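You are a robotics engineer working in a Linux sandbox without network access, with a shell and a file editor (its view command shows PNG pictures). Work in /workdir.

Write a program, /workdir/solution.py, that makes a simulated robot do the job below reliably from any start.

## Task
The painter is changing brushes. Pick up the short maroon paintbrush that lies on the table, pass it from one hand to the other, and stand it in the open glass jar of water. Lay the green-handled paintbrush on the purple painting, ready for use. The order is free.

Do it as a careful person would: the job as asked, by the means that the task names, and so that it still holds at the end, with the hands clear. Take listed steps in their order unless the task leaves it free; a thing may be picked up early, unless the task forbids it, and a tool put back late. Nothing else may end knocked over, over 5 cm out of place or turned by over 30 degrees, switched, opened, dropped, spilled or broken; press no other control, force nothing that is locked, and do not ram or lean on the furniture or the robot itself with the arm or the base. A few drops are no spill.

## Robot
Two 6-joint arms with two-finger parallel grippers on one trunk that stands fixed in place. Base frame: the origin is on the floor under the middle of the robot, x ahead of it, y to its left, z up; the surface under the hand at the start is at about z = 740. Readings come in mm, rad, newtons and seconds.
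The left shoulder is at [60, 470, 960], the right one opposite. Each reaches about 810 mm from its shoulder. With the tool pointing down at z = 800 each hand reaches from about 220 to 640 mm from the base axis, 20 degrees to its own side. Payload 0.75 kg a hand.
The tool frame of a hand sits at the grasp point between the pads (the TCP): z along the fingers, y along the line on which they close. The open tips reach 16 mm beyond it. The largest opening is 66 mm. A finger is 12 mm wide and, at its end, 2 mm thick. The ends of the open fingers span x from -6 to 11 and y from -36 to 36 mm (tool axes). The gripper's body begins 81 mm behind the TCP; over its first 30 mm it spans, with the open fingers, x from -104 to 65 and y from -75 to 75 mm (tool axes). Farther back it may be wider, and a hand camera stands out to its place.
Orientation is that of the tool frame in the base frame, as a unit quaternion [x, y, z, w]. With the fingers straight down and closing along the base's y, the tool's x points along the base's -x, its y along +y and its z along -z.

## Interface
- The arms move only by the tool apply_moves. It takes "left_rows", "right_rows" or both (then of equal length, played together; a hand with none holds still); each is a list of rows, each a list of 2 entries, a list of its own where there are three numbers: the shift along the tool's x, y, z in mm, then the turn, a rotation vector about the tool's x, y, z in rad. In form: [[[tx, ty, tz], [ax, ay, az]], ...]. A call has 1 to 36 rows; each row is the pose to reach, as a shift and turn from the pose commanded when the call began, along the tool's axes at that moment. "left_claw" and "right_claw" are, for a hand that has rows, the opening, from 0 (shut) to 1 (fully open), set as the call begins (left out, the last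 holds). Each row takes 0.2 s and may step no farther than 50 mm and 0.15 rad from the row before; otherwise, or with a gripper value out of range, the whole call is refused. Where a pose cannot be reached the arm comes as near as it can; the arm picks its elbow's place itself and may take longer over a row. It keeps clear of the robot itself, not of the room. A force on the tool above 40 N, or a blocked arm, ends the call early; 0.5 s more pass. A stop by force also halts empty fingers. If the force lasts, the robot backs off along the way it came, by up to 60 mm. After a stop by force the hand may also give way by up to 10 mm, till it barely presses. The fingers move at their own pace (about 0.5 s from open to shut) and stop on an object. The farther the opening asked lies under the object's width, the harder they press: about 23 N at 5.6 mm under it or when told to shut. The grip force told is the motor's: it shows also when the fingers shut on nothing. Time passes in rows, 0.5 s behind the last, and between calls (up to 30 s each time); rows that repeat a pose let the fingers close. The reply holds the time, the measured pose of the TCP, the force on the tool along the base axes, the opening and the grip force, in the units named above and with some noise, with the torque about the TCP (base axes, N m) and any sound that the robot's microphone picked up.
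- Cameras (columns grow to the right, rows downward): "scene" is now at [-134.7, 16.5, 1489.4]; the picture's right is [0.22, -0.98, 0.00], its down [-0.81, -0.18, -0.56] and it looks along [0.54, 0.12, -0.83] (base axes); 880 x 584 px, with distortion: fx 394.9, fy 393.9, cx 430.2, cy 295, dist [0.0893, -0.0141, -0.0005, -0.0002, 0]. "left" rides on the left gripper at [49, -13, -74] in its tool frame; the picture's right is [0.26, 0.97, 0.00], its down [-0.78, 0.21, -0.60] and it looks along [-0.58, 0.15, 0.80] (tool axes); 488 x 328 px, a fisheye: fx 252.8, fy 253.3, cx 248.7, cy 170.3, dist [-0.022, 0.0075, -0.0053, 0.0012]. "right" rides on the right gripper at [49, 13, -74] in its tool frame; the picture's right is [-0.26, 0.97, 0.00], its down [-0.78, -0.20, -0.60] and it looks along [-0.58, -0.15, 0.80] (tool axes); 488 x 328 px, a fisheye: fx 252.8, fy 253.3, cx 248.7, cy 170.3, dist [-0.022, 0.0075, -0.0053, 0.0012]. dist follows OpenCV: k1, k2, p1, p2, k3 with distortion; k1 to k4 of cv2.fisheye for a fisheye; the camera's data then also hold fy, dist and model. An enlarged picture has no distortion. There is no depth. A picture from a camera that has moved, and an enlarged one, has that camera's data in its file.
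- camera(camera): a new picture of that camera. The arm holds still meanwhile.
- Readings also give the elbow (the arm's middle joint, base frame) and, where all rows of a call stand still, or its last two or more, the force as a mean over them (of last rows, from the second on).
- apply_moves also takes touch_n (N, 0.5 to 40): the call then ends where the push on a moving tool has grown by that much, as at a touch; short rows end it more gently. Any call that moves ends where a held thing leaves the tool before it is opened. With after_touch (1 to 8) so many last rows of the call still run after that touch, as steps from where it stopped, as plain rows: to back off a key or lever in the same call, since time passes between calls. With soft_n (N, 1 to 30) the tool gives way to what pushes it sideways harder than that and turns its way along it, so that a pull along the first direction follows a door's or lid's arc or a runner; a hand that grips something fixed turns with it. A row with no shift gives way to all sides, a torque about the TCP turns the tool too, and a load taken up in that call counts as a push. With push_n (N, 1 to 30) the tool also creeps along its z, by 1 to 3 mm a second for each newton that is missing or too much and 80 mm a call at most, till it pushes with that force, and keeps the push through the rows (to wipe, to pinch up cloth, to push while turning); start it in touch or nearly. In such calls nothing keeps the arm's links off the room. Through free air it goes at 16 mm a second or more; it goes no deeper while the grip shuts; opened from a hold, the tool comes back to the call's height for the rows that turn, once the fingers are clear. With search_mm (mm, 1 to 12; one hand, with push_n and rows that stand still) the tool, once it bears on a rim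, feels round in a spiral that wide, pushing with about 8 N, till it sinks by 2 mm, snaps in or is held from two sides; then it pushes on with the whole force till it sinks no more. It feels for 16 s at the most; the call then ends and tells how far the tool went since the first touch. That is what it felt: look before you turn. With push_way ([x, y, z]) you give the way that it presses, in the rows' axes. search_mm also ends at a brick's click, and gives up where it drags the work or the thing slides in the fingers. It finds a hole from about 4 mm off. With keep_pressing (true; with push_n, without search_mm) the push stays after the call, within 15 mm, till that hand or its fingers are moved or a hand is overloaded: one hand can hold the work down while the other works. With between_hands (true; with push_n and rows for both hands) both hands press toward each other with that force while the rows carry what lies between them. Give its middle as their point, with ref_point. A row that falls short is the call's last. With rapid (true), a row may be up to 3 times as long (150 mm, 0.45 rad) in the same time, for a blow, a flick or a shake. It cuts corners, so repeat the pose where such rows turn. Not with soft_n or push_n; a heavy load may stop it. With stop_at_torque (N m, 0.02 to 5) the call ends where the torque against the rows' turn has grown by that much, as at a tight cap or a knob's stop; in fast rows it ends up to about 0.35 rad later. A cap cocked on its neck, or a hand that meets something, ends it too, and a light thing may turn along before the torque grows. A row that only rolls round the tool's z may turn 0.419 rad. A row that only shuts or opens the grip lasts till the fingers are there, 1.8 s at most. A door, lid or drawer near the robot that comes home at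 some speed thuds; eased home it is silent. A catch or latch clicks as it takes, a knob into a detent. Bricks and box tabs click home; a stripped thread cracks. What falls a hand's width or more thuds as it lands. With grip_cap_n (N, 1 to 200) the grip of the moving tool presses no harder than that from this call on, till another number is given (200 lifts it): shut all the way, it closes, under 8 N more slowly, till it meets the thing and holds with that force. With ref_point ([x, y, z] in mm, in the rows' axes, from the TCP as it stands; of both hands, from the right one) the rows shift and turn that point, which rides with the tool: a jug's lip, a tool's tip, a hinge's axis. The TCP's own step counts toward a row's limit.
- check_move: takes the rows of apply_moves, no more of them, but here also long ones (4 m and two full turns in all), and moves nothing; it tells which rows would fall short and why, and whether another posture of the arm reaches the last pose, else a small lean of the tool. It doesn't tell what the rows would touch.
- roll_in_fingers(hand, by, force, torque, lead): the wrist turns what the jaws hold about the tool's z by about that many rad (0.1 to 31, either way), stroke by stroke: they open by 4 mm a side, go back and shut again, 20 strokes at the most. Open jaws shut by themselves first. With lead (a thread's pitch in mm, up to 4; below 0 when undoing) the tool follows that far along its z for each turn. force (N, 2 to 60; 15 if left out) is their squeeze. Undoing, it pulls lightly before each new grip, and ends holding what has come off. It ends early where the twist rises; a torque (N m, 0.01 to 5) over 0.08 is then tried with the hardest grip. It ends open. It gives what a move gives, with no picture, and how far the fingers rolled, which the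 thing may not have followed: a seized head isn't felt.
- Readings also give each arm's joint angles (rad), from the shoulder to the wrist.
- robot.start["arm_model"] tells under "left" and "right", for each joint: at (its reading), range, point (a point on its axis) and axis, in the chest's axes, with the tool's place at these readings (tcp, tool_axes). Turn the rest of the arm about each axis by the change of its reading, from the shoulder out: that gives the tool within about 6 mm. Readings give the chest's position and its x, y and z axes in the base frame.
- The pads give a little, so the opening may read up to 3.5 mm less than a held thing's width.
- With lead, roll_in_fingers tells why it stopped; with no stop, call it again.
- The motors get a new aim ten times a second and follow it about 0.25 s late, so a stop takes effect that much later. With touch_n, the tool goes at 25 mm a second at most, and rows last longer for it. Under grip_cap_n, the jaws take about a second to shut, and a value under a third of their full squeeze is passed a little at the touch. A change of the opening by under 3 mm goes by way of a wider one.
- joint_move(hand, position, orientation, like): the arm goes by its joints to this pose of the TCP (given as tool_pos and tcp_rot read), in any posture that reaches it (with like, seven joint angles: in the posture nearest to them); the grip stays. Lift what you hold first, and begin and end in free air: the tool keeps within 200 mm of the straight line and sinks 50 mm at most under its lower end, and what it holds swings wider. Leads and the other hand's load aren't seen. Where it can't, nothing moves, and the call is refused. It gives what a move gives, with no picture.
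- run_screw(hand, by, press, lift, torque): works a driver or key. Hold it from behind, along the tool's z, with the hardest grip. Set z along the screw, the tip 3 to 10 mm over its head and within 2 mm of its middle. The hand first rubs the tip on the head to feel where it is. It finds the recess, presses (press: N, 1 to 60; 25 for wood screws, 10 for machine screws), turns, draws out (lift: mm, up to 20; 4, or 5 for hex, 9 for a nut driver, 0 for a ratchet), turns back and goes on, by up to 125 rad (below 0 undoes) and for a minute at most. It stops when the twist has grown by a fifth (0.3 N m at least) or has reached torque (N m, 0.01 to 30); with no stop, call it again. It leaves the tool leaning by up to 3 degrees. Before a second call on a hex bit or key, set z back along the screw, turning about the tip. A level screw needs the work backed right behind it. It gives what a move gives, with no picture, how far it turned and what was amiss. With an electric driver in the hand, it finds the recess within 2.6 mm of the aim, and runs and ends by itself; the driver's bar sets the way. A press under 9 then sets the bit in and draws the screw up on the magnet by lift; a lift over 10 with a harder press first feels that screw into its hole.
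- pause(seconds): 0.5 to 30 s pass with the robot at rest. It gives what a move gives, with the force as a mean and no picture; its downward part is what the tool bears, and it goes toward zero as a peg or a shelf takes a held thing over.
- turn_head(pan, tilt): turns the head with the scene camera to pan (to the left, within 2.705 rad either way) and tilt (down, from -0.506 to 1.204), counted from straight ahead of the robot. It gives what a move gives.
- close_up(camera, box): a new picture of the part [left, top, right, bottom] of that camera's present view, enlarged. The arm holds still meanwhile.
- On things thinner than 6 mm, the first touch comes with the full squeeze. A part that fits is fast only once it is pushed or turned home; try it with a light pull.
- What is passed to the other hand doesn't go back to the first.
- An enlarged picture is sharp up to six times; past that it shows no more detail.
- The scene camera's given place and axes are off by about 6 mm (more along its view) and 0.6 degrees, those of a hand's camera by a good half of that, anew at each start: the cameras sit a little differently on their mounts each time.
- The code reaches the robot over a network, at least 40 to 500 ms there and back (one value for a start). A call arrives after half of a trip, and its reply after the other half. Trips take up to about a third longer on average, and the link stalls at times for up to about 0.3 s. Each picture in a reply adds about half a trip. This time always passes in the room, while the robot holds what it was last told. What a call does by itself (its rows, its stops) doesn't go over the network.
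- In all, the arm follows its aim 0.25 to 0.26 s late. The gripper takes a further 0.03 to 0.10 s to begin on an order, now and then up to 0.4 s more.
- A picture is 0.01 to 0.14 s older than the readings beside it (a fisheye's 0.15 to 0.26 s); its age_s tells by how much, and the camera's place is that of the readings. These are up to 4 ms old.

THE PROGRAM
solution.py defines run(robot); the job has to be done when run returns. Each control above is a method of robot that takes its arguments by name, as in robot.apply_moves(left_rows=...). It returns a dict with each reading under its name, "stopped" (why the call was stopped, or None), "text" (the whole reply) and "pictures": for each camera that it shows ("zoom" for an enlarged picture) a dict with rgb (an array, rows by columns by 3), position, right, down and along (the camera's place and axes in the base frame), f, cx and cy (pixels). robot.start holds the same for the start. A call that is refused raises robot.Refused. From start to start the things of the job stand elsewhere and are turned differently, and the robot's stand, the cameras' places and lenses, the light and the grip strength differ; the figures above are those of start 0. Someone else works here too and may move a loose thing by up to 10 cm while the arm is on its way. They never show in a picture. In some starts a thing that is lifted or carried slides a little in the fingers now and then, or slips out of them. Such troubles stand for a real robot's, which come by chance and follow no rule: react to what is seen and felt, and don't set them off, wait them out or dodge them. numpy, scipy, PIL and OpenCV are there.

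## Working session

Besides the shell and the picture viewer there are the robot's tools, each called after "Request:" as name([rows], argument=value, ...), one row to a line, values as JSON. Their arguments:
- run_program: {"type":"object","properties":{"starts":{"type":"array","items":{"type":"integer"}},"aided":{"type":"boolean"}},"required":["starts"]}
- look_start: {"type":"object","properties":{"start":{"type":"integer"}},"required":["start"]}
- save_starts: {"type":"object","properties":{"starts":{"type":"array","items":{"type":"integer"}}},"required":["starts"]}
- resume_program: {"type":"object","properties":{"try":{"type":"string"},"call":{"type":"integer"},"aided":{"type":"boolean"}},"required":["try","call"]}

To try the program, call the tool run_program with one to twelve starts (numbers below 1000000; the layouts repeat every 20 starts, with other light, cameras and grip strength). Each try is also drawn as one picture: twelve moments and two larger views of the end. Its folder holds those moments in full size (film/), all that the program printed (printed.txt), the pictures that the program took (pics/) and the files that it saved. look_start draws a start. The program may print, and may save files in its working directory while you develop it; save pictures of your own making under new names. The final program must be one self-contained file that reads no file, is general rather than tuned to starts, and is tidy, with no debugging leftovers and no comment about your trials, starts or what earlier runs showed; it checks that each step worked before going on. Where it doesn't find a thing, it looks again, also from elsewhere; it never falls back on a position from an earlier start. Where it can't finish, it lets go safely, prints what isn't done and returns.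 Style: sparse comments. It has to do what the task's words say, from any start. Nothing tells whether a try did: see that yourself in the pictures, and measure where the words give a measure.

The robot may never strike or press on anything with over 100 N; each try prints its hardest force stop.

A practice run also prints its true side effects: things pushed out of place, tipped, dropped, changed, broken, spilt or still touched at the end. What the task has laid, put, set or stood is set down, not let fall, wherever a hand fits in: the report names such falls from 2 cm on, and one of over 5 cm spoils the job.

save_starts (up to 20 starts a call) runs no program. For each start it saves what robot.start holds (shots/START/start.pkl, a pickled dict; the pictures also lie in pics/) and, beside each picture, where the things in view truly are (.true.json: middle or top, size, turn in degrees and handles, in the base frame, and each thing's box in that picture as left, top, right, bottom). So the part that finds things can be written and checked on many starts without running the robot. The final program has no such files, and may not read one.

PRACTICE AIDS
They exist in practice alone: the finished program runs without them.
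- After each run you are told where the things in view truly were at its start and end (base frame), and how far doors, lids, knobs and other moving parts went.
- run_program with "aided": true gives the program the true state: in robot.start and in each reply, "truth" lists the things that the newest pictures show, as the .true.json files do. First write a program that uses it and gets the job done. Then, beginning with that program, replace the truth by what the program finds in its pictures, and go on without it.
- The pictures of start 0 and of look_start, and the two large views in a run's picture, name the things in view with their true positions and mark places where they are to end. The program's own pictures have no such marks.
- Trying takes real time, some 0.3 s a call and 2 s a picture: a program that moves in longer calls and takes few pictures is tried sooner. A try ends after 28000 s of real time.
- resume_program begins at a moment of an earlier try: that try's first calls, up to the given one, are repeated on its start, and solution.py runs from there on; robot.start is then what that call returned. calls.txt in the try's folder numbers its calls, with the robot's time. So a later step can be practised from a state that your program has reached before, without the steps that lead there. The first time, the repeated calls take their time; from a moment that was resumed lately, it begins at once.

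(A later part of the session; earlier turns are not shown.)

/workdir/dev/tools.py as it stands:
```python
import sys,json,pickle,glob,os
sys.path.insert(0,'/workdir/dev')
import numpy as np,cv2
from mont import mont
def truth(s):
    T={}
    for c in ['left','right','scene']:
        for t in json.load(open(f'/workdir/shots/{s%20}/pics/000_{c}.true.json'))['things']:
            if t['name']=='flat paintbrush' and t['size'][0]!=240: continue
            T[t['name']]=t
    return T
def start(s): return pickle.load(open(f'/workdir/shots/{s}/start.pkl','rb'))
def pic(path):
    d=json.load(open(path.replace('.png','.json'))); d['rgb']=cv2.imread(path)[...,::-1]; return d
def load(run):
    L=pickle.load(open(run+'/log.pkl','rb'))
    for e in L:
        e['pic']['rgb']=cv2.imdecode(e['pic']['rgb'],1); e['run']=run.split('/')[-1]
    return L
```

```bash
cd /workdir; cat dev/b_arm.py; cat dev/d_plan.py
```

```text
def hand_points(opening):
    """Points all over the gripper and wrist, in the tool frame."""
    parts = [box_points((-22, 22), (-75, 75), (-104, -77)), box_points((38, 64), (-24, 24), (-94, -72)),
             box_points((-112, -60), (-22, 22), (-134, -86), 26), box_points((-36, 36), (-34, 34), (-230, -110), 36)]
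    for z, side in itertools.product(range(16, -76, -13), (-1, 1)):
        wide, thick = np.interp(z, [-55, 16], [27, 6]), np.interp(z, [-45, 16], [26, 2])
        parts.append(box_points((-wide, wide), (side * opening / 2, side * (opening / 2 + thick)), (z, z), 27))
    return np.vstack(parts)


def blend(start, end, step=25.0, angle=0.1):
    """Poses along the straight way from one pose to another, without the first."""
    (p, r), (q, s) = start, end
    twist = turn_vector(r.T @ s)
    count = int(np.ceil(max(length(q - p) / step, length(twist) / angle, 1)))
    return [(p + (q - p) * t, r @ turn(twist, t)) for t in np.arange(1, count + 1) / count]


class Arm:
    """One arm: the pose last commanded (aim), the readings last taken, its camera and the brush it holds."""

    def __init__(self, robot, side):
        self.robot, self.side = robot, side
        self.linkage = Linkage(robot.start["arm_model"][side], robot.start["chest position"])
        self.outward = np.sign(self.linkage.shoulder[1])
        self.read(robot.start)
        self.aim, self.parked = self.pose, False
        self.kind = self.held = None
        self.lens = View(robot.start["pictures"][side])
        self.lens_trust, self.lens.origin = find_mount(self.lens, self.pose, self.width)
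        self.lens.axes = self.lens.axes @ self.rotation

    def read(self, reply):
        self.position = np.array(reply[self.side + "_tool_pos"], float)
        self.rotation = Rotation.from_quat(reply[self.side + "_tcp_rot"]).as_matrix()
        self.pose = self.position, self.rotation
        self.width = reply[self.side + "_grip_width"]
        self.force = np.array(reply[self.side + "_force"], float)
        self.angles = self.linkage.from_reading(reply[self.side + "_joint angles"])

    def look(self, points=None, margin=20):
        """A picture from the hand's camera, enlarged round some points if they are given."""
        if points is None:
            view = View(self.robot.camera(camera=self.side)["pictures"][self.side])
            if self.width > MAX_OPENING - 2:
                self.lens_trust, self.lens.origin = best([find_mount(view, self.pose, self.width),
                                                          (self.lens_trust, self.lens.origin)])
        else:
            box = self.lens.box((points - self.position) @ self.rotation, margin)
            view = View(self.robot.close_up(camera=self.side, box=box)["pictures"]["zoom"])
        view.origin = self.position + self.rotation @ self.lens.origin
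        return view

    def check_hold(self):
        """Make sure of the brush in the fingers, and follow it if it has slid."""
        expected = from_hand(self.held, self.pose)
        score, brush, _ = sight_brush(self.look(), self.kind, expected, 8, 5, 0.06)
        if self.width < 2 and score < 0.2:
            name, self.kind, self.held = self.kind.name, None, None
            raise Setback(f"the {name} is not in the {self.side} hand")
        if score > 0.3 and length(point_on(brush, [0, 200]) - point_on(expected, [0, 200])).max() > 15:
            self.held = into_hand(brush, self.pose)

    def play(self, poses, opening=None):
        self.parked = False
        for first in range(0, len(poses), 36):
            batch = poses[first:first + 36]
            p, r = self.aim
            order = {self.side + "_rows": [[(r.T @ (q - p)).tolist(), turn_vector(r.T @ s).tolist()] for q, s in batch]}
            if opening is not None:
                order[self.side + "_claw"] = float(np.clip(opening / MAX_OPENING, 0, 1))
            reply = self.robot.apply_moves(**order)
            self.read(reply)
            self.aim = batch[-1]
            if reply["stopped"] or "out of reach" in reply["text"]:
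                self.aim = self.pose
                raise Setback(f"the {self.side} arm was stopped: {reply['stopped'] or 'out of reach'}")

    def rest(self):
        for _ in range(6):
            before = self.position
            self.read(self.robot.pause(seconds=0.5))
            if length(self.position - before) < 1.2:
                break
        if length(self.position - self.aim[0]) > 60:
            self.aim = self.pose
            raise Setback(f"the {self.side} arm did not get where it was sent")

    def glide(self, position, rotation, step=25.0, opening=None):
        pose = self.within_reach(position, rotation, 3), rotation
        self.play(blend(self.aim, pose, step) + [pose], opening)
        self.rest()

    def steer(self, position, rotation, tolerance=3.0, step=15.0):
        """Move so that the readings, which trail the aim, come to this pose."""
        for _ in range(3):
            self.glide(position + self.aim[0] - self.position, rotation, step)
            if length(self.position - position) < tolerance:
                break

    def swing(self, position, rotation, opening=None):
        """Go straight to a pose while the wrist joints turn evenly, which keeps them within their limits."""
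        position = self.within_reach(position, rotation)
        postures = self.linkage.postures(position, rotation)
        if not postures:
            raise Setback(f"the {self.side} arm has no posture for {np.round(position)}")
        self.follow(self.linkage.route(self.angles, postures[0]) + [(position, rotation)], opening)

    def follow(self, stations, opening=None):
        poses = [self.aim]
        for pose in stations + stations[-1:]:
            poses += blend(poses[-1], pose, 45, 0.145)
        self.play(poses, opening)
        self.rest()

    def climb(self, pose, angles, height):
        """Poses straight up to a height, with their joint angles; the tool turns only where the wrist needs it."""
        (p, r), path = pose, []
        for z in np.linspace(p[2], height, int(np.ceil(max(height - p[2], 0) / 20)) + 1)[1:]:
            place = self.within_reach(level(p) + z * EZ, r, 5)
            near = [q for q in self.linkage.postures(place, r) if np.abs(q - angles).max() < 0.5]
            angles = near[0] if near else self.linkage.shifted(angles, place)
            place, r = self.linkage.forward(angles)
            path.append(((place, r), angles))
        return path

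    def rise(self, height):
        path = self.climb(self.aim, self.angles, height)
        if path:
            self.follow([pose for pose, _ in path])

    def travel(self, position, rotation, height=TRAVEL_Z, opening=None):
        """Go up, across and down to a pose."""
        end = self.within_reach(position, rotation, 5), rotation
        postures = self.linkage.postures(*end)
        if not postures:
            raise Setback(f"the {self.side} arm has no posture for {np.round(position)}")
        self.rise(height)
        down = [(end, postures[0]), *self.climb(end, postures[0], height)][::-1]
        self.follow(self.linkage.route(self.angles, down[0][1]) + [pose for pose, _ in down], opening)

    def set_fingers(self, opening):
        self.play([self.aim] * 3, opening)

    def let_go(self, opening, retreat):
        self.set_fingers(self.width + 10)
        self.kind = self.held = None
        self.set_fingers(opening)
        self.glide(self.aim[0] + retreat, self.aim[1], 10)

    def within_reach(self, position, rotation, slack=12.0):
        """The place drawn back toward the shoulder as far as the arm needs."""
        back = unit(level(self.linkage.shoulder - position + rotation[:, 2] * self.linkage.hand))
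        for distance in range(0, 400, 2):
            if self.linkage.slack(position + distance * back, rotation) >= slack:
                break
        return position + distance * back

    def can_follow(self, poses):
        """Whether the joints can run on through these poses without a limit or a jump."""
        angles = self.angles
        for pose in poses:
            postures = [q for q in self.linkage.postures(*pose) if np.abs(q - angles).max() < 0.7]
            if not postures:
                return False
            angles = postures[0]
        return True

    def has_play(self, position, rotation):
        """Whether the hand can back away from this pose with its wrist well bent and far from its limits."""
        near, far = (self.linkage.postures(position - back * rotation[:, 2], rotation, 0.2) for back in (0, 90))
        return bool(near and far and min(abs(near[0][4]), abs(far[0][4])) > 0.35 and abs(near[0][3]) < 2.2
                    and np.abs(near[0] - far[0]).max() < 0.9)

    def park(self):
        if not self.parked:
            self.rise(TRAVEL_Z)
            position, rotation = self.linkage.shoulder + [240, 0, 130], frame(-EX, -EZ)
            self.swing(position, rotation, MAX_OPENING)
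            # An absolute move, so that the aim is known exactly again.
            like = self.linkage.to_reading(self.linkage.postures(position, rotation)[0])
            with suppress(self.robot.Refused):
                self.read(self.robot.joint_move(hand=self.side, position=position.tolist(), like=like,
                                                orientation=Rotation.from_matrix(rotation).as_quat().tolist()))
            self.parked = True

    def feel_down(self, depth, step=3.0):
        """Go down in small steps till the hand no longer follows, then ease off; tells whether it touched."""
        heights = [self.position[2]]
        moving = False
        for _ in range(int(depth / step)):
            p, r = self.aim
            self.play([(p - step * EZ, r)] * 2)
            heights.append(self.position[2])
            stalled = len(heights) > 2 and heights[-3] - heights[-1] < 0.6 * step
            if self.force[2] > 16 or (stalled and moving):
                self.play([(p + 1.5 * step * EZ, r)] * 2)
                return True
            moving = moving or heights[-2] - heights[-1] > 0.6 * step
        return False


class Surroundings:
    """What the planners keep clear of: the robot's own stand, the jar, and what a picture shows on the table."""

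    def __init__(self, view, jar, jar_top):
        self.view, self.jar, self.jar_top = view, jar, jar_top

    def room(self, points):
        plate = np.maximum(points[:, 0] - PLATE_X, points[:, 2] - PLATE_Z)
        turret = np.hypot(points[:, 0] - 60, np.abs(points[:, 1]) - 470) - 85
        if self.jar is None:
            return np.min([plate, turret])
        girth = np.interp(points[:, 2], [RIM_Z, RIM_Z + 1], [JAR_RADIUS, JAR_RADIUS + 0.5 * (self.jar_top - RIM_Z)])
        jar = np.maximum(length(level(points - self.jar)) - girth, points[:, 2] - self.jar_top) - 10
        return np.min([plate, turret, jar])

    def clutter(self, points):
        """The share of these places that is not plain, light table."""
        colours, seen = self.view.sample(points[None])
        return np.mean(ramp((colours / self.view.white).min(-1) * seen, 0.55, 0.35))


def cheapest_first(options):
    return sorted(options, key=lambda option: option[0])


def placed(points, pose):
    return points @ pose[1].T + pose[0]


def grip_rotation(way, lean, slant, sense=1):
    """A tool that closes across a level brush: leaning round it, and slanting toward its bristles."""
    down = turn(way, lean) @ unit(across(-EZ, way))
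    return frame(sense * way, down * np.cos(slant) + way * np.sin(slant))


def holding_pose(held, brush, lean):
    """The pose that holds a brush in a given level place, leaning round it."""
    rotation = grip_rotation(brush.way, lean, 0) @ frame(held.way, across(EZ, held.way)).T
    return brush.butt - rotation @ held.butt, rotation


def following(pose, before, after):
    """The pose that is to a brush as it was before the brush shifted."""
    rotation = turn(np.cross(before.way, after.way), 1)
    return after.butt + rotation @ (pose[0] - before.butt), rotation @ pose[1]


def plan_grasps(arm, kind, brush, around, for_standing=False):
    """Poses for lifting a lying brush, the best first, each with its cost."""
    shape = hand_points(kind.thickness + 18)
    beside = np.outer([-22, -17, -12, 12, 17, 22], np.cross(EZ, brush.way))
    leans, slants = np.radians(range(-32, 33, 8)), np.radians(range(0 if for_standing else -40, 41, 10))
    middle, senses = (70, [1]) if for_standing else (kind.belly, [1, -1])
    options = []
    for shift, sense in itertools.product((0, 12, -14), senses):
        spot = point_on(brush, middle + shift)
        spot_cost = abs(shift) / 50 + 2 * around.clutter(spot + beside)
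        for lean, slant in itertools.product(leans, slants):
            rotation = grip_rotation(unit(level(brush.way)), lean, slant, sense)
            pose = spot - (FINGER_TIP - kind.thickness / 2) * rotation[:, 2], rotation
            slack = arm.linkage.slack(*pose)
            postures = slack > 10 and arm.linkage.postures(*pose, 0.15)
            if not postures or abs(postures[0][3]) > 1.6:
                continue
            points = placed(shape, pose)
            room = around.room(points)
            if room > 4 and points[shape[:, 2] < -70, 2].min() > TABLE_Z + 22:
                options.append((spot_cost + 3 * abs(lean) + 1.5 * abs(slant) + 3 * slant ** 2 + 0.05 * max(28 - room, 0)
                                + 0.03 * max(25 - slack, 0) + 0.08 * abs(postures[0][5])
                                + 2 * max(0.35 - abs(postures[0][4]), 0), pose))
    return cheapest_first(options)


def plan_hover(arm, kind, brush, rotation, height):
    """A pose from which the hand's camera has a lying brush in full view."""
    for turned in (frame(level(rotation[:, 0]), -EZ), rotation, frame(arm.linkage.shoulder - brush.butt, -EZ)):
        above = level(point_on(brush, kind.handle / 2) + 70 * turned[:, 0] - 150 * turned[:, 2]) + height * EZ
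        position = arm.within_reach(np.maximum(above, [PLATE_X + 50, -np.inf, 0]), turned)
        if arm.linkage.postures(position, turned):
            break
    return position, turned


def painting_margin(brush, painting):
    ends = point_on(brush, [0, GREEN.length]) - painting.centre
    return (PAINTING_SIZE / 2 - np.abs(ends @ painting.axes.T)).min()


def plan_layings(arm, middles, cost_of, around):
    """Poses that lay the held brush down with its middle at one of some places, the best first."""
    shape = np.vstack([hand_points(35), point_on(arm.held, np.linspace(0, arm.kind.length, 9))])
    options = []
    for heading, middle in itertools.product(np.radians(range(0, 360, 15)), middles):
        way = turn(EZ, heading) @ EX
        brush = Brush(middle + arm.kind.thickness / 2 * EZ - arm.kind.length / 2 * way, way)
        options.append((cost_of(brush), brush))
    poses = []
    for (cost, brush), lean in itertools.product(options, np.radians([0, 12, -12, 24, -24])):
        if np.isfinite(cost):
            pose = holding_pose(arm.held, brush, lean)
            if arm.linkage.slack(*pose) > 10:
                poses.append((cost + 2.5 * abs(lean) + 0.2 * length(turn_vector(arm.rotation.T @ pose[1])), pose))
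    return (pose for _, pose in cheapest_first(poses)
            if arm.linkage.postures(*pose, 0.15) and around.room(placed(shape, pose)) > 20)


def taking_pose(brush, rotation):
    return point_on(brush, TAKE_AT) - TAKE_DEPTH * rotation[:, 2], rotation


def plan_handover(giver, taker, around, failed):
    """Poses of giver and taker, with both wrists well bent and light table behind the brush in the taker's view."""
    shape = hand_points(TAKE_OPENING)
    side = taker.outward
    options = []
    for x, y, z, heading, lean, slant in itertools.product(
            (420, 480, 540), range(-120, 121, 60), (880, 915), np.radians(range(-60, 46, 15)),
            np.radians(range(0, 61, 15)), (TAKE_SLANT, 0.1)):
        way = turn(EZ, side * heading) @ EX
        brush = Brush(np.array([x, side * y, z]) - MAROON.belly * way, way)
        taking = taking_pose(brush, grip_rotation(way, -side * lean, slant))
        if taker.linkage.slack(*taking) < 30:
            continue
        cost = (abs(x - 480) / 300 + abs(y - 40) / 300 + (z - 880) / 100 + abs(heading) / 2 + abs(lean - 0.4) / 2
                + 2 * (TAKE_SLANT - slant) + sum(length(taking[0] - place) < 70 for place in failed))
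        for spread in np.radians([90, 105, 120, 135]):
            giving = holding_pose(giver.held, brush, side * (spread - lean))
            if giver.linkage.slack(*giving) > 25:
                options.append((cost + (spread - 1.75) ** 2, brush, giving, taking))
    choice, lowest = None, np.inf
    for cost, brush, giving, taking in cheapest_first(options):
        if cost < lowest and giver.has_play(*giving) and taker.has_play(*taking):
            bodies = [placed(shape, pose) for pose in (giving, taking)]
            gap = cKDTree(bodies[0]).query(bodies[1])[0].min()
            eye = placed(taker.lens.origin, taking)
            rays = np.vstack([point_on(brush, np.arange(-20, 110, 10)) + y * taking[1][:, 1] for y in (-15, 0, 15)]) - eye
            backdrop = eye + rays * (TABLE_Z - eye[2]) / np.minimum(rays[:, 2:], -1)
            room = around.room(np.vstack([*bodies, point_on(brush, np.arange(0, 201, 20))]))
            cost += max(38 - gap, 0) / 8 + 6 * around.clutter(backdrop) + max(60 - room, 0) / 30
            if gap > 18 and room > 30 and cost < lowest:
                choice, lowest = (giving, taking), cost
    if choice is None:
        raise Setback("the arms have no common place for the hand-over")
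    return choice


def dipping_pose(arm, held, jar, height, lean):
    """The pose with the brush's tip at a height and its line through the jar's mouth, leaning toward the arm."""
    tip = level(jar) + height * EZ + (RIM_Z - height) * np.tan(lean) * unit(level(jar - arm.linkage.shoulder))
    roll, pitch = -np.arctan2(held.way[1], held.way[0]), np.arcsin(held.way[2]) - lean
    position = tip
    for _ in range(3):
        position = tip - arm.linkage.radial(position, pitch, roll) @ point_on(held, MAROON.length)
    return position, arm.linkage.radial(position, pitch, roll)


def plan_lean(arm, held, jar):
    """The least lean of the brush with which the arm reaches into the jar, or None."""
    for slack, lean in itertools.product((20, 5), np.radians([0, 5, 10, 14])):
        if all(arm.linkage.slack(*dipping_pose(arm, held, jar, z, lean)) > slack for z in (RIM_Z + 25, JAR_FLOOR_Z)):
            return lean
    return None


def plan_viewpoint(helper, holder, jar, known_views):
    """A pose from which the free hand sees jar and brush crosswise to other views, and a pose to come in from."""
    shape = hand_points(MAX_OPENING)
    load = np.vstack([shape, point_on(holder.held, np.arange(0, 201, 20)), box_points((0, 0), (0, 0), (-450, -230))])
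    busy = cKDTree(np.vstack([placed(load, holder.pose) + lift * EZ for lift in range(-140, 51, 38)]))
    options = []
    for azimuth, pitch, distance in itertools.product(np.radians(range(-20, 161, 10)), (0.9, 1.15, 1.35), (200, 250)):
        way = turn(EZ, -helper.outward * azimuth) @ EX
        rotation = frame(-way, way * np.cos(pitch) - EZ * np.sin(pitch))
        position = jar + 35 * EZ - rotation @ [-0.3 * distance, 0, distance]
        entry = helper.within_reach(position - 70 * way, rotation)
        if helper.linkage.slack(position, rotation) < 12 or entry[0] < 100:
            continue
        postures = [helper.linkage.postures(place, rotation, 0.15) for place in (position, entry)]
        gap = min(busy.query(placed(shape, (place, rotation)))[0].min() for place in (position, entry))
        if all(postures) and np.abs(postures[0][0] - postures[1][0]).max() < 0.8 and gap > 50:
            sameness = sum(weight * (way @ unit(level(jar - origin))) ** 2 for weight, origin in known_views)
            options.append((sameness + abs(pitch - 1.15) / 2 + (distance - 200) / 400 + max(75 - gap, 0) / 100
                            + abs(postures[0][0][3]) / 20, position, entry, rotation))
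    if not options:
        raise Setback(f"the {helper.side} hand has no view of the jar")
    return cheapest_first(options)[0][1:]
```

```bash
cd /workdir; cat dev/c_see.py; cat dev/z_log.py
```

```text
Sighting = namedtuple("Sighting", "origin edges sides ends places")
JAR_RINGS = ((7, 26.1, -0.15), (0, 26.1, 0.45), (-6, 26.6, 0.1), (-11, 23.4, 0.2), (-20, 26.6, 0.2), (-31, 35.2, 0.2))


def ramp(values, low, high):
    return np.clip((values - low) / (high - low), 0, 1)


def radius(kind, along):
    return np.interp(along / kind.handle, *HANDLE_PROFILE) * kind.thickness / 2


def handle_likeness(view, kind, colours):
    tone = np.log((colours + 2) / view.white)
    hue = tone[..., kind.hue] - np.maximum(tone[..., kind.dark], tone[..., 2])
    return ramp(tone[..., kind.dark], -0.35, -0.8) * ramp(hue, -0.08, 0.22)


def ridge(likeness, inside, flank):
    """How much each pixel stands out from both of its neighbours at a distance along the row."""
    mean = cv2.blur(likeness, (inside | 1, 1))
    return np.maximum(mean - np.maximum(np.roll(mean, flank, 1), np.roll(mean, -flank, 1)), 0)


def strip(view, line, along, aside):
    """A grid of points round a line, in the plane that faces the camera."""
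    normal = unit(np.cross(line.way, line.butt - view.origin))
    return line.butt + along[:, None, None] * line.way + aside[:, None] * normal


def trace_line(view, kind, guess, reach):
    """The guess, shifted and turned across the line of sight till it runs along the handle."""
    along, aside = np.arange(0, kind.handle, 1.0), np.arange(-reach - 40, reach + 40.1, 0.5)
    grid = strip(view, guess, along, aside)
    colours, seen = view.sample(grid)
    likeness = handle_likeness(view, kind, cv2.blur(colours, (1, 5))) * seen
    score = ridge(likeness, int(1.4 * kind.thickness), int(2.4 * kind.thickness))
    rows = np.arange(len(along))
    offsets, slopes = np.arange(80, len(aside) - 80), np.arange(-44, 45, 1.5)
    columns = np.rint(offsets[:, None, None] + slopes[:, None] * np.linspace(-1, 1, len(rows))).astype(int)
    totals = score[rows, columns].mean(-1)
    first, last = grid[rows, peak(totals, columns)[1]][[0, -1]]
    return Brush(first, unit(last - first))


def ending(handle, beyond, way):
    """For each row of a strip, how sharply a run of handle gives way to what lies beyond it."""
    def run(values, first, last):
        return np.mean([np.roll(values, -way * k) for k in range(first, last)], 0)

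    return (np.minimum(run(handle, -20, -4), run(beyond, 3, 19)) > 0.7) * (1 + run(beyond, 1, 9) - run(beyond, -8, 0))


def trace(view, kind, guess, reach):
    """The rays to the outline and to the ends of a handle that lies within reach of a guess, or None."""
    line = trace_line(view, kind, guess, reach)
    along, aside = np.arange(-45, kind.handle + 45, 0.5), np.linspace(-1.2, 1.2, 97) * kind.thickness
    grid = strip(view, line, along, aside)
    colours, seen = view.sample(grid)
    seen = seen.all(1)
    core = np.sort(handle_likeness(view, kind, cv2.blur(colours, (3, 3)))[:, 36:61], 1)[:, -12:].mean(1) * seen
    shade = cv2.GaussianBlur(colours[..., kind.dark], (0, 0), 1.2, sigmaY=2) / view.white[kind.dark]
    slope = np.gradient(shade, axis=1) * np.sign(aside)
    fitting = np.exp(-(np.log(np.abs(aside + 1e-6) / radius(kind, along)[:, None]) / 0.8) ** 4)
    rows = np.arange(len(along))
    left, right = (slope * fitting)[:, :48].argmax(1), 49 + (slope * fitting)[:, 49:].argmax(1)
    inner = np.sort(shade[:, 36:61], 1)[:, 6]
    flanks = [shade[rows, np.clip(c, 0, 96)] for c in (left - 9, right + 9)]
    clear = [(core > 0.5) & (flank > 1.5 * inner + 0.12) for flank in flanks]
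    if min(c.sum() for c in clear) < 60:
        return None
    edges = np.vstack([grid[rows, left][clear[0]], grid[rows, right][clear[1]]])
    sides = np.repeat([-1, 1], [c.sum() for c in clear])
    bright = seen & (inner > 1.3 * np.median(inner[clear[0]]) + 0.08)
    ends = {}
    for place, way, beyond in ((0, -1, bright & (inner > 0.75 * np.minimum(*flanks))), (kind.handle, 1, bright)):
        sharpness = ending((clear[0] | clear[1]) & ~beyond, beyond, way) * (np.abs(along - place) < 32)
        if sharpness.any():
            ends[place] = unit(grid[sharpness.argmax(), 48] - view.origin)
    return Sighting(view.origin, unit(edges[::3] - view.origin), sides[::3],
                    np.reshape(list(ends.values()), (-1, 3)), np.array(list(ends)))


def passing(brush, origin, rays):
    """Where rays pass a brush: how far along it and how far beside it."""
    normals = np.cross(brush.way, rays)
    sines = length(normals)
    normals = normals / sines[:, None]
    return np.cross(rays, normals) @ (origin - brush.butt) / sines, normals @ (origin - brush.butt)


def misfit(kind, brush, sighting):
    along, beside = passing(brush, sighting.origin, sighting.edges)
    cosines = sighting.ends @ brush.way
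    facing = (sighting.places > 0) * radius(kind, kind.handle) * cosines / np.sqrt(1 - cosines ** 2)
    ends = passing(brush, sighting.origin, sighting.ends)[0] - facing
    return beside - sighting.sides * radius(kind, along), ends - sighting.places


def fit_brush(kind, sightings, prior, place_spread, way_spread):
    """The brush that best explains the sightings without straying far from the prior."""
    def brush(change):
        way = unit(prior.way + change[3:] * way_spread)
        return Brush(point_on(prior, kind.belly) + change[:3] * place_spread - kind.belly * way, way)

    def errors(change, slack):
        parts = [change]
        for sighting in sightings:
            beside, along = misfit(kind, brush(change), sighting)
            noise = slack * (0.1 + length(sighting.origin - prior.butt) / 2000)
            parts += [0.3 * np.arcsinh(beside / noise), 2 * np.arcsinh(along / noise / 16)]
        return np.concatenate(parts)

    change = np.zeros(6)
    for slack in (10, 3, 1):
        change = least_squares(errors, change, args=(slack,)).x
    return brush(change)


def agreement(kind, brush, sighting):
    """About the share of the handle's outline that was seen where it belongs."""
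    beside, ends = misfit(kind, brush, sighting)
    along = passing(brush, sighting.origin, sighting.edges)[0]
    outline = np.exp(-(beside / (0.06 * kind.thickness)) ** 2) * (np.abs(along / kind.handle - 0.5) < 0.52)
    return 0.8 * outline.sum() * 0.75 / kind.handle + 0.1 * np.sum(np.abs(ends) < 7)


def sight_brush(view, kind, guess, reach, place_spread, way_spread):
    """The agreement, the brush and its sighting, from one picture."""
    brush = guess
    for reach in (reach, 5):
        sighting = trace(view, kind, brush, reach)
        if sighting is None:
            return 0.0, None, None
        brush = fit_brush(kind, [sighting], guess, place_spread, way_spread)
    return agreement(kind, brush, sighting), brush, sighting


def find_mount(view, pose, opening):
    """How well the fingertips show, and where they tell that the hand's camera sits in the tool frame."""
    corners = np.array([[13.5, 8.8, -6], [9, -0.6, FINGER_TIP], [-1.8, 0, FINGER_TIP], [-5.6, 0, -6]]) + opening / 2 * EY
    shares = np.linspace(0.1, 0.9, 6)[:, None, None]
    outline = (corners[:-1] + shares * np.diff(corners, axis=0)).reshape(-1, 3)
    tangents = np.tile(np.diff(corners, axis=0), (len(shares), 1))
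    outline = np.vstack([outline, outline * [1, -1, 1]]) @ pose[1].T + pose[0]
    tangents = np.vstack([tangents, tangents * [-1, 1, -1]]) @ pose[1].T
    outward = unit(np.cross(outline - view.origin, tangents))
    offset = np.zeros(3)
    for span, gap in ((12, 1.3), (2.5, 0.7), (0.8, 0.5)):
        offsets = offset + box_points(*[(-span, span)] * 3, span / 8)
        points = outline - (offsets @ pose[1].T)[:, None]
        outer, inner = (view.sample(points + side * gap * outward)[0][..., 1] / view.white[1] for side in (1, -1))
        k = np.tanh(2 * (outer - inner)).sum(1).argmax()
        offset = offsets[k]
    return np.mean(ramp(outer[k] - inner[k], 0.05, 0.3)), pose[1].T @ (view.origin - pose[0]) + offset


def plane(middle, half, spacing, height):
    """A level grid of points; rows run along y and columns along x."""
    xs, ys = (c + np.arange(-h, h + 0.1, spacing) for c, h in zip(middle[:2], np.broadcast_to(half, 2)))
    return np.dstack([*np.meshgrid(xs, ys), np.full((len(ys), len(xs)), height)])


def correlate(image, kernel):
    return cv2.filter2D(image.astype(np.float32), -1, kernel.astype(np.float32), borderType=cv2.BORDER_CONSTANT)


def ring_scores(view, grid, size):
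    """For each point of a level grid of 1 mm, how well a thin dark circle round it shows."""
    colours, seen = view.sample(grid)
    tone = cv2.GaussianBlur(np.log(colours.max(2) / view.white.max() + 0.1), (0, 0), 0.8)
    xx, yy, xy = (cv2.Sobel(tone, -1, *order) / 4 for order in ((2, 0), (0, 2), (1, 1)))
    lines = (xx - yy + 2j * xy) * seen * (xx + yy > 0)
    lines /= np.abs(lines) + 0.03
    x, y, _ = plane((0, 0), 40, 1, 0).transpose(2, 0, 1)
    ring = np.exp(-(np.hypot(x, y) - size) ** 2)
    ring = ring / ring.sum() * np.exp(2j * np.arctan2(y, x))
    return correlate(lines.real, ring.real) + correlate(lines.imag, ring.imag)


def peak(scores, grid):
    return scores.max(), grid[np.unravel_index(scores.argmax(), scores.shape)]


def best(options):
    return max(options, key=lambda option: option[0])


def find_jar(view, middle, half, height_errors=(0,)):
    """How well the jar's glass rings show at best, and the middle of its mouth."""
    options = []
    for error in height_errors:
        grid = plane(middle, half, 1, RIM_Z + error)
        scores = sum(weight * ring_scores(view, grid + rise * EZ, size) for rise, size, weight in JAR_RINGS)
        tone = np.log(cv2.blur(view.sample(grid)[0], (25, 25)) / view.white + 0.02)
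        colourless = ramp(np.ptp(tone, axis=2), 0.7, 0.4) * ramp(tone[..., 1], -1.8, -1.3)
        options.append(peak(scores * colourless, grid))
    return best(options)


def find_painting(view, middle, half):
    """How well the painting's two purple bands show at best, and the painting."""
    grid = plane(middle, half, 2, PAINTING_Z)
    colours, seen = view.sample(grid)
    red, green, blue = np.log(cv2.blur(colours, (5, 5))[::3, ::3] / view.white + 0.02).transpose(2, 0, 1)
    purple = (ramp(blue - green, 0.0, 0.07) * ramp(np.abs(red - green - 0.03), 0.16, 0.1)
              * ramp(np.abs(green + 0.4), 0.45, 0.3) * seen[::3, ::3])
    options = []
    for yaw in np.radians(range(0, 180, 3)):
        axes = turn(EZ, yaw).T[:2]
        outside = np.abs(plane((0, 0), 264, 6, 0) @ axes.T) - PAINTING_SIZE / 2
        bands, border = (outside.max(2) < 0) & (outside[..., 0] > -95), np.abs(outside.max(2) - 13) < 13
        score, centre = peak(correlate(purple, bands / bands.sum() - border / border.sum()), grid[::3, ::3])
        options.append((score, Painting(centre, axes)))
    return best(options)


def find_lying(view, kind, middle, half, looseness=0.1):
    """The best agreement with a brush that lies on the table, and that brush."""
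    grid = plane(middle, half, 2, TABLE_Z + kind.thickness / 2)
    colours, seen = view.sample(grid)
    disc = cv2.getStructuringElement(cv2.MORPH_ELLIPSE, (int(1.2 * kind.thickness) | 1,) * 2)
    ground = cv2.morphologyEx(colours[..., kind.dark], cv2.MORPH_CLOSE, disc) / view.white[kind.dark]
    thin = cv2.blur(handle_likeness(view, kind, colours) * ramp(ground, 0.35, 0.6) * seen, (3, 3))
    offsets = plane((0, 0), 90, 2, 0)
    lines = []
    for yaw in np.radians(range(0, 180, 5)):
        way = turn(EZ, yaw) @ EX
        kernel = (np.abs(offsets @ way) < kind.handle / 2) & (length(across(offsets, way)) < 2.5)
        lines.append((*peak(correlate(thin, kernel / kernel.sum()), grid), way))
    options = []
    while lines and len(options) < 9:
        _, centre, way = best(lines)
        lines = [line for line in lines if length(across(line[1] - centre, way)) > 25 or length(line[1] - centre) > 120]
        weights = thin * (length(across(grid - centre, way)) < 6) * (length(grid - centre) < kind.handle / 2 + 10)
        centre = centre + np.average((grid - centre) @ way, weights=weights + 1e-12) * way
        for sense, place in itertools.product((1, -1), (0.35, 0.7)):
            guess = Brush(centre - sense * place * kind.handle * way, sense * way)
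            options.append(sight_brush(view, kind, guess, 12, [40, 40, 4 * looseness], [0.3, 0.3, 0.05 * looseness])[:2])
        if best(options)[0] > 0.75:
            break
    return best(options)


import builtins, functools, pickle, time, traceback
np.set_printoptions(precision=1, suppress=True, linewidth=250)
LOG, PICS, STATE = [], [], dict(n=0, t=0, job=None)
def note(*a): LOG.append(f"[{STATE['n']} {STATE['t']:.0f}s] " + ' '.join(map(str, a)))
def print(*a): note('PRINT', *a); builtins.print(f"[{STATE['n']}]", *a)
def show(x):
    if isinstance(x, Brush): return f"B({x.butt},{100*x.way})"
    if isinstance(x, Sighting): return f"S({len(x.edges)},{x.places})"
    if isinstance(x, Painting): return f"P({x.centre},{100*x.axes[0]})"
    if isinstance(x, Kind): return x.name[0]
    if isinstance(x, Arm): return x.side
    if isinstance(x, View): return f"pic{getattr(x,'number','')}"
    if isinstance(x, (Job, Mosaic, Surroundings)): return ''
    if isinstance(x, np.ndarray): return f"x{100*x[:,0]}z{100*x[:,2]}" if x.shape == (3, 3) else str(x)
    if isinstance(x, (tuple, list)): return '(' + ' '.join(map(show, x[:6])) + ')'
    return f"{x:.2f}" if isinstance(x, (float, np.floating)) else str(x)[:30]
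DEPTH = [0]
def spy(f, name, quiet=False):
    @functools.wraps(f)
    def g(*a, **k):
        if name.startswith('Job'): note('>', name, *map(show, a[1:]))
        DEPTH[0] += quiet; t = time.process_time()
        try: r = f(*a, **k)
        finally: DEPTH[0] -= quiet
        if DEPTH[0] == 0:
            if name.startswith('Arm'):
                s = a[0]; note(name, s.side, 'at', s.position, 'lag', s.position - s.aim[0], 'w', s.width, 'F', s.force, 'q', s.angles[3:], '' if r is None else r, show(s.held) if 'hold' in name else '')
            elif r is not None: note(name, *[show(x) for x in a if isinstance(x, (View, Kind))], '->', show(r[:1] if name == 'plan_grasps' else r), f'{time.process_time()-t:.1f}s')
        return r
    return g
for _n in 'find_jar find_painting find_lying sight_brush find_mount plan_grasps plan_handover plan_viewpoint plan_lean'.split():
    globals()[_n] = spy(globals()[_n], _n, True)
for _n in 'steer travel feel_down set_fingers check_hold let_go park'.split(): setattr(Arm, _n, spy(getattr(Arm, _n), 'Arm.' + _n))
for _n in 'survey fetch lay put_aside hand_over stand_in_jar sight_over_jar recover green_lies_on_painting maroon_stands_in_jar'.split():
    setattr(Job, _n, spy(getattr(Job, _n), 'Job.' + _n))
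_init = View.__init__
def _numbered(self, picture): _init(self, picture); self.number = len(PICS) - 1
View.__init__ = _numbered
class Tap:
    def __init__(s, r): s.r = r; s.start = r.start; s.Refused = r.Refused
    def __getattr__(s, n):
        def f(**k):
            rep = getattr(s.r, n)(**k); STATE['n'] += 1; STATE['t'] = rep.get('time') or STATE['t']
            if 'head pan' in rep['text']:
                x = [l for l in rep['text'].split('head pan')[1].split('\n')[1:] if not l.startswith('stops so far')]
                if x: note('TEXT', n, x)
            if n in ('camera', 'close_up'):
                p = next(iter(rep['pictures'].values())); job = STATE['job']
                PICS.append(dict(tag=str(len(PICS)), n=STATE['n'], cam=k['camera'], pic=dict(p, rgb=cv2.imencode('.png', p['rgb'])[1]),
                                 **{a.side: (*a.pose, a.width, a.lens.origin) for a in job.arms}))
            return rep
        return f
def run(robot):
    LOG.clear(); PICS.clear(); STATE.update(n=0, t=0)
    try:
        STATE['job'] = Job(Tap(robot)); STATE['job'].run()
    finally:
        note('cpu', time.process_time())
        open('out.txt', 'w').write('\n'.join(LOG) + '\n'); pickle.dump(PICS, open('log.pkl', 'wb'))
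```

```bash
cd /workdir; cat /tmp/g.py; cat dev/lib.py; ls runs | tail -30; ls shots; nproc
```

```text
exec(open('/workdir/dev/lib.py').read())
import time,types
for s in range(20):
    st=start(s); T=truth(s); rb=types.SimpleNamespace(start=st); L,R=Arm(rb,'left'),Arm(rb,'right'); e={'T':T}
    if 'short maroon paintbrush' not in T: print(s,'no truth'); continue
    jar=level(T['glass jar']['centre'] if 'glass jar' in T else T['brush jar']['top'])+RIM_Z*EZ
    A=Surroundings(View(st['pictures']['scene']),jar,RIM_Z); A.clutter=lambda p:np.mean((p[:,0]<230)|(p[:,1]<-350)|(length(level(p-jar))<60))
    b=tbrush(e,MAROON); t0=time.time(); g=plan_grasps(R,MAROON,b,A); t1=time.time()
    R.held=into_hand(b,g[0][1]); R.kind=MAROON
    try: gv,tk=plan_handover(R,L,A,[])
    except Setback as x: print(s,x); continue
    t2=time.time()
    L.held=into_hand(from_hand(R.held,gv),tk); lean=plan_lean(L,L.held,jar); L.pose=dipping_pose(L,L.held,jar,RIM_Z+40,lean)
    p,en,r=plan_viewpoint(R,L,jar,[(1,np.array([-135,0,1490]))]); t3=time.time(); p2,_,r2=plan_viewpoint(R,L,jar,[(1.8,p)])
    az=lambda p:round(np.degrees(np.arctan2(*(jar-p)[1::-1])))
    print(s,f'g{g[0][0]:.1f}',R.held.way.round(1),'give',gv[0].round(),gv[1][:,2],'take',tk[1][:,2],'lean',round(lean,2),'view',az(p),az(p2),f'{t1-t0:.1f} {t2-t1:.1f} {t3-t2:.1f}')
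import sys; sys.path.insert(0,'/workdir/dev')
from tools import *
for f in ['a_base','c_see','b_arm','d_plan','e_job']:
    exec(compile(open(f'/workdir/dev/{f}.py').read(),f,'exec'))
RUNS=sorted(glob.glob('/workdir/runs/00[67]*'))
def tbrush(e,kind):
    t=e['T']['short maroon paintbrush' if kind is MAROON else 'flat paintbrush']
    d=turn(EZ,np.radians(t['yaw']))@EX
    return Brush(np.array(t['centre'])-kind.length/2*d,d)
def entries(tags,runs=RUNS):
    for r in runs:
        for e in load(r):
            if e['tag'] in tags: yield e
def draw(view,S,im=None,r=1):
    im=view.rgb[...,::-1].copy() if im is None else im
    if S is not None:
        for u in view.project(S.origin+100*S.edges): cv2.circle(im,tuple(np.rint(u).astype(int)),r-1,(0,255,0),-1)
        for u,p in zip(view.project(S.origin+100*S.ends),S.places): cv2.circle(im,tuple(np.rint(u).astype(int)),4*r,(255,255,0) if p else (0,255,255),r)
    return im
MOUNT={}
def cal(e):
    v=View(e['pic'])
    if e['cam']=='scene': return v
    key=(e['run'],e['cam'])
    if key not in MOUNT:
        MOUNT[key]=max((find_mount(View(x['pic']),x[x['cam']][:2],x[x['cam']][2]) for x in load('/workdir/runs/'+e['run']) if x['cam']==e['cam'] and x[x['cam']][2]>60 and x['pic'].get('model')=='fisheye'),key=lambda r:r[0])[1]
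    v.origin=e[e['cam']][0]+e[e['cam']][1]@MOUNT[key]
    return v
np.set_printoptions(linewidth=200,suppress=True,precision=1)
def survey(r):
    es=list(entries(['wide','tile'],[r])); return Mosaic(View(es[0]['pic']),[View(e['pic']) for e in es[1:]]),es[-1]
002_start0
003_start0
004_start1
005_start18
006_start1
007_start20
007_start23
007_start24
007_start28
007_start29
007_start31
007_start33
007_start36
007_start38
007_start39
008_start38
009_start41
009_start42
009_start47
0
1
10
11
12
13
14
15
16
17
18
19
2
3
4
5
6
7
8
9
2
```

```bash
cd /workdir; sed 's/  */ /g' runs/009_start41/out.txt | grep -v -E "park|set_fingers" | cut -c1-220
```

```text
[0 0s] find_mount pic-1 -> (0.96 [ 50. -12.6 -70.7]) 0.2s
[0 0s] find_mount pic-1 -> (1.00 [ 49.3 13. -77.6]) 0.2s
[0 0s] > Job.survey
[14 16s] find_jar -> (0.43 [334. -74. 842.]) 3.8s
[14 16s] > Job.fetch g
[14 16s] find_lying g -> (0.46 B([199.5 516. 747. ],[99.8 5.6 0. ])) 1.6s
[14 16s] find_painting -> (0.77 P([454. 240. 744.],[ 0. 100. 0.])) 0.2s
[14 16s] plan_grasps g -> ((0.11 ([334.3 523.6 756. ] x[-99.8 -5.6 0. ]z[ 0. 0. -100.]))) 0.1s
[14 16s] plan_grasps g -> ((0.11 ([334.3 523.6 756. ] x[-99.8 -5.6 0. ]z[ 0. 0. -100.]))) 0.1s
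[16 27s] Arm.travel left at [230.4 517.6 907.9] lag [0.4 0.6 0.9] w 66.0 F [0.1 1.1 7.3] q [0. 1.1 0.2] 
[17 27s] find_jar pic3 -> (0.46 [334. -74. 842.]) 0.2s
[18 27s] find_mount pic4 -> (1.00 [ 50.1 -12.7 -70.7]) 0.2s
[18 27s] find_lying pic4 g -> (0.87 B([206.8 502.8 750.4],[99.6 8.3 -2.6])) 0.6s
[18 27s] find_jar pic4 -> (0.00 [ 259. -149. 834.]) 0.2s
[18 27s] plan_grasps g -> ((0.01 ([341.3 514. 755.8] x[-99.7 -8.3 0. ]z[ 0. 0. -100.]))) 0.1s
[24 36s] Arm.steer left at [341. 514.4 779.8] lag [0. 1. 0.3] w 40.1 F [4.5 0. 5.7] q [-0. 0.5 0.1] 
[25 36s] sight_brush pic5 g -> (0.45 B([207.1 500.7 747.3],[99.6 8.5 -1.7]) S(108,[173.])) 0.1s
[37 49s] Arm.feel_down left at [340.4 511.7 756.1] lag [-1.1 0.5 -3.9] w 32.2 F [ 0.6 2.1 -3.6] q [-0. 0.5 0.1] True 
[41 54s] Arm.steer left at [334.6 510.4 785.6] lag [-6.9 -0.8 -9.4] w 12.0 F [ 1.8 0.9 -10.7] q [-0. 0.6 0.1] 
[42 54s] sight_brush pic6 g -> (0.30 B([200.4 500.7 785.8],[99.5 6.5 -7.6]) S(91,[173.])) 0.1s
[42 54s] Arm.check_hold left at [334.6 510.4 785.6] lag [-6.9 -0.8 -9.4] w 12.0 F [ 1.8 0.9 -10.7] q [-0. 0.6 0.1] B([135. -0. 5.5],[-100. 0. 2.6])
[43 54s] find_painting pic7 -> (0.79 P([448. 240. 744.],[ 0. 100. 0.])) 0.2s
[46 60s] find_painting pic8 -> (0.70 P([448. 240. 744.],[ 0. 100. 0.])) 0.1s
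[46 60s] > Job.lay left ([458.4 250.4 760. ] x[-70.7 -70.7 -2.6]z[ 1.8 1.8 -100. ])
[47 60s] sight_brush pic9 g -> (0.28 B([359.7 159.6 786.1],[70.5 70.9 1.2]) S(91,[])) 0.1s
[47 60s] Arm.check_hold left at [453.7 254. 796.1] lag [-4.7 3.6 -6.9] w 12.0 F [-14.9 8.2 1.5] q [ 0. 0.9 -1.3] B([135. -0. 5.5],[-100. 0. 2.6])
[49 63s] Arm.steer left at [457.9 251.1 776.4] lag [-5.3 4.2 -6.5] w 12.0 F [-12.5 8.8 4.2] q [ 0. 0.9 -1.3] 
[58 72s] Arm.feel_down left at [460.7 248.3 760.2] lag [-2.5 1.4 -6.2] w 12.0 F [-7.6 5. 2.1] q [ 0. 0.8 -1.3] True 
[62 78s] Arm.let_go left at [454.4 252. 804.1] lag [ -8.8 5.1 -22.3] w 35.0 F [-2.5 1.4 -8.9] q [ 0. 1. -1.3] 
[62 78s] > Job.survey
[71 89s] find_jar -> (0.43 [334. -74. 842.]) 3.6s
[71 89s] > Job.green_lies_on_painting
[71 89s] find_painting -> (0.77 P([454. 240. 744.],[ 0. 100. 0.])) 0.3s
[72 89s] find_lying pic13 g -> (0.91 B([362.5 164.4 747. ],[71.9 69.5 0. ])) 0.5s
[72 89s] Job.green_lies_on_painting -> True 0.8s
[72 89s] > Job.fetch m
[72 89s] find_lying m -> (0.96 B([533.3 -49.6 744.5],[-60.9 -79.3 0. ])) 1.0s
[72 89s] plan_lean -> 0.00 0.0s
[72 89s] plan_lean -> 0.00 0.0s
[72 89s] plan_grasps m -> () 0.0s
[72 89s] plan_grasps m -> ((0.31 ([ 455.3 -151.1 756. ] x[-60.9 -79.3 0. ]z[ 0. 0. -100.]))) 0.1s
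[72 89s] plan_grasps m -> ((0.31 ([ 455.3 -151.1 756. ] x[-60.9 -79.3 0. ]z[ 0. 0. -100.]))) 0.1s
[74 100s] Arm.travel right at [ 443.7 -167.1 903.5] lag [-0. -1. -3.5] w 66.0 F [2.4 0.8 5.5] q [ 0. 1.3 -0.2] 
[75 100s] find_jar pic14 -> (0.46 [334. -74. 842.]) 0.2s
[76 100s] find_mount pic15 -> (0.99 [ 49.4 12.8 -77.6]) 0.1s
[76 100s] find_lying pic15 m -> (0.79 B([546.9 -62.9 742.7],[-63.8 -77. 0.7])) 0.7s
[76 100s] find_jar pic15 -> (0.48 [346. -78. 842.]) 0.1s
[76 100s] plan_grasps m -> ((0.21 ([ 465.3 -161.5 755.1] x[-63.8 -77. 0. ]z[ 0. 0. -100.]))) 0.1s
[83 110s] Arm.steer right at [ 463.2 -162.6 778.6] lag [-4. -1.5 -4.7] w 40.1 F [-6.8 -3.9 4.7] q [-0. 1.1 -0.2] 
[84 110s] sight_brush pic16 m -> (0.69 B([547.1 -65.5 742.6],[-64. -76.8 0.7]) S(157,[154.])) 0.1s
[97 123s] Arm.feel_down right at [ 466.2 -163.6 756.1] lag [-2.9 -1.3 -4.7] w 27.1 F [-4.5 -2.6 7.3] q [-0. 1. -0.2] True 
[103 131s] Arm.steer right at [ 466. -163.6 790. ] lag [ -8.3 -6.5 -26.6] w 7.9 F [-0.8 -1.7 -8.5] q [ 0. 1.1 -0.2] 
[104 131s] sight_brush pic17 m -> (0.52 B([546.7 -67.2 775.6],[-64.3 -76.6 1.7]) S(137,[154.])) 0.1s
[104 131s] Arm.check_hold right at [ 466. -163.6 790. ] lag [ -8.3 -6.5 -26.6] w 7.9 F [-0.8 -1.7 -8.5] q [ 0. 1.1 -0.2] B([-128. -0. 12.4],[100. 0. -0.7])
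[104 131s] > Job.hand_over right
[105 131s] find_jar pic18 -> (0.46 [334. -74. 842.]) 0.2s
[105 131s] plan_handover -> (([540.1 -10. 885.7] x[100. 0.6 -0.4]z[ -0.7 86.6 -50. ]) ([462.4 1.8 883.2] x[91.3 20.4 35.3]z[ 40.8 -45.7 -79.1])) 1.4s
[110 148s] Arm.travel right at [538. -10.7 879. ] lag [-2.1 -0.7 -6.7] w 7.9 F [2.7 1.5 4.9] q [-2. -1. -0.1] 
[111 148s] sight_brush pic19 m -> (0.44 B([407.3 -4.2 877.1],[99.9 2.8 -3. ]) S(81,[ 0. 154.])) 0.1s
[111 148s] Arm.check_hold right at [538. -10.7 879. ] lag [-2.1 -0.7 -6.7] w 7.9 F [2.7 1.5 4.9] q [-2. -1. -0.1] B([-128. -0. 12.4],[100. 0. -0.7])
[113 157s] Arm.travel left at [426.9 37.7 937.4] lag [-0.8 0.8 -2.8] w 66.0 F [ 3.1 -3. 6.5] q [0. 0.5 2.1] 
[114 157s] find_mount pic20 -> (0.96 [ 50.1 -12.8 -70.7]) 0.1s
[114 157s] sight_brush pic20 m -> (0.66 B([409. -6.1 872.1],[99.7 7.6 0.1]) S(153,[0])) 0.1s
[119 163s] Arm.steer left at [443.9 13.4 903.9] lag [-2.5 4.5 -9. ] w 49.9 F [-11.2 15.6 -1.2] q [0.2 0.5 1.9] 
[120 163s] sight_brush pic21 m -> (0.65 B([408.9 -6.5 871.8],[99.6 8.3 1.2]) S(145,[0])) 0.1s
[125 169s] Arm.steer left at [459. -1.5 876.2] lag [-4.4 3. -9.2] w 49.9 F [-12.8 14.7 0.9] q [0.2 0.5 1.9] 
[126 169s] sight_brush pic22 m -> (0.56 B([410.6 -7.3 869.2],[99.6 9.1 2.1]) S(148,[])) 0.1s
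[129 172s] Arm.steer left at [461.4 -0.1 874.5] lag [-3.3 3.4 -7.9] w 49.9 F [-7.6 8.3 2.5] q [0.2 0.5 2. ] 
[130 172s] sight_brush pic23 m -> (0.66 B([403.2 -9.8 866.8],[99.6 8.4 1.1]) S(151,[0])) 0.1s
[137 180s] Arm.steer left at [452.8 -4.2 867.5] lag [ -0.5 2.4 -11.7] w 49.9 F [-2. 1.9 -0.3] q [0.2 0.5 1.9] 
[138 180s] sight_brush pic24 m -> (0.62 B([402.4 -10.4 865.3],[99.6 8.5 1. ]) S(141,[0])) 0.1s
[143 188s] Arm.let_go right at [536.6 -70.7 889.6] lag [ -4. -0.1 -31.1] w 34.8 F [19.3 10.7 -6.9] q [-2. -1. -0.1] 
[151 202s] sight_brush pic25 m -> (0.61 B([401.8 -11.2 860.4],[99.6 9.1 1.5]) S(134,[0])) 0.1s
[151 202s] Arm.check_hold left at [452. -3.7 865.3] lag [ -1.3 2.9 -13.9] w 5.3 F [-0.8 0.8 0.8] q [0.2 0.5 1.9] B([-47.9 -0.3 -16.2],[92.1 0.5 38.8])
[151 202s] > Job.stand_in_jar left
[152 202s] find_jar pic26 -> (0.46 [334. -74. 842.]) 0.2s
[152 202s] plan_lean -> 0.00 0.0s
[156 213s] Arm.travel left at [ 332.9 -70.8 1031.7] lag [ 0.6 -0.1 -4.9] w 5.3 F [ 2.7 -2.5 5.6] q [-0. 0. 0.] 
[157 213s] sight_brush pic27 m -> (0.46 B([ 336.6 -76. 1077.2],[ -2.1 2. -100. ]) S(111,[0])) 0.1s
[157 213s] Arm.check_hold left at [ 332.9 -70.8 1031.7] lag [ 0.6 -0.1 -4.9] w 5.3 F [ 2.7 -2.5 5.6] q [-0. 0. 0.] B([-47.9 -0.3 -16.2],[92.1 0.5 38.8])
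[157 213s] plan_viewpoint -> ([ 310.3 -208.4 1035. ] [ 298.1 -277.3 1035. ] x[-15.8 -89.9 -40.8]z[ 7.1 40.2 -91.3]) 0.2s
[162 222s] > Job.sight_over_jar left
[165 224s] find_jar pic28 -> (0.44 [334. -74. 842.]) 0.1s
[165 224s] sight_brush pic28 m -> (0.80 B([ 319. -63.7 1075.7],[ 5.4 -3.6 -99.8]) S(183,[ 0. 154.])) 0.1s
[166 224s] find_jar pic29 -> (0.41 [345. -78. 842.]) 0.3s
[166 224s] sight_brush pic29 m -> (0.81 B([ 333.7 -76.5 1072.9],[ 5.5 4. -99.8]) S(198,[ 0. 154.])) 0.1s
[166 224s] Job.sight_over_jar -> B([ 324.7 -64.4 1073.4],[ 3.6 -3.4 -99.9]) 0.6s
[170 230s] Arm.steer left at [339.4 -77.8 966.7] lag [-3.2 2.5 -9.7] w 5.3 F [-7.9 14.5 0.9] q [ 0.1 -0. -0.1] 
[170 230s] > Job.sight_over_jar left
[172 232s] find_jar pic30 -> (0.35 [334. -74. 842.]) 0.1s
[172 232s] sight_brush pic30 m -> (0.74 B([ 327.9 -72.4 1015.4],[ 1.4 1.7 -100. ]) S(159,[ 0. 154.])) 0.1s
[173 232s] find_jar pic31 -> (0.39 [344. -79. 842.]) 0.3s
[173 232s] sight_brush pic31 m -> (0.81 B([ 342.2 -82.4 1013.1],[ 0.3 4.7 -99.9]) S(193,[ 0. 154.])) 0.1s
[173 232s] Job.sight_over_jar -> B([ 333.5 -73.3 1012.2],[ -0.5 2. -100. ]) 0.6s
[177 237s] Arm.steer left at [340.7 -79.3 921.2] lag [-0.8 -0.1 -4.5] w 5.3 F [ 2.5 -3.7 5. ] q [ 0. -0.2 -0.1] 
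[188 248s] Arm.feel_down left at [341.3 -79.2 899.3] lag [-0.2 -0. -3.9] w 5.3 F [ 0. -1.4 3.1] q [ 0. -0.2 -0. ] True 
[192 255s] Arm.let_go left at [324.3 -43.4 971.2] lag [ 1.1 -0.1 -22.1] w 66.0 F [ 6.7 -14.5 -5.6] q [-0. -0.1 0. ] 
[200 267s] > Job.survey
[207 275s] find_jar -> (0.40 [334. -74. 842.]) 3.6s
[207 275s] > Job.green_lies_on_painting
[207 275s] find_painting -> (0.77 P([454. 240. 744.],[ 0. 100. 0.])) 0.3s
[208 275s] find_lying pic35 g -> (0.91 B([362.4 164.3 747. ],[71.9 69.5 0. ])) 0.5s
[208 275s] Job.green_lies_on_painting -> True 0.8s
[208 275s] > Job.maroon_stands_in_jar
[209 275s] sight_brush pic36 m -> (0.50 B([331.6 -38.8 939.8],[ -2.2 -15.9 -98.7]) S(147,[0])) 0.1s
[209 275s] Job.maroon_stands_in_jar -> True 0.1s
[209 275s] PRINT Done: the green brush lies on the painting and the maroon brush stands in the jar.
[209 275s] cpu 25.978907884
```

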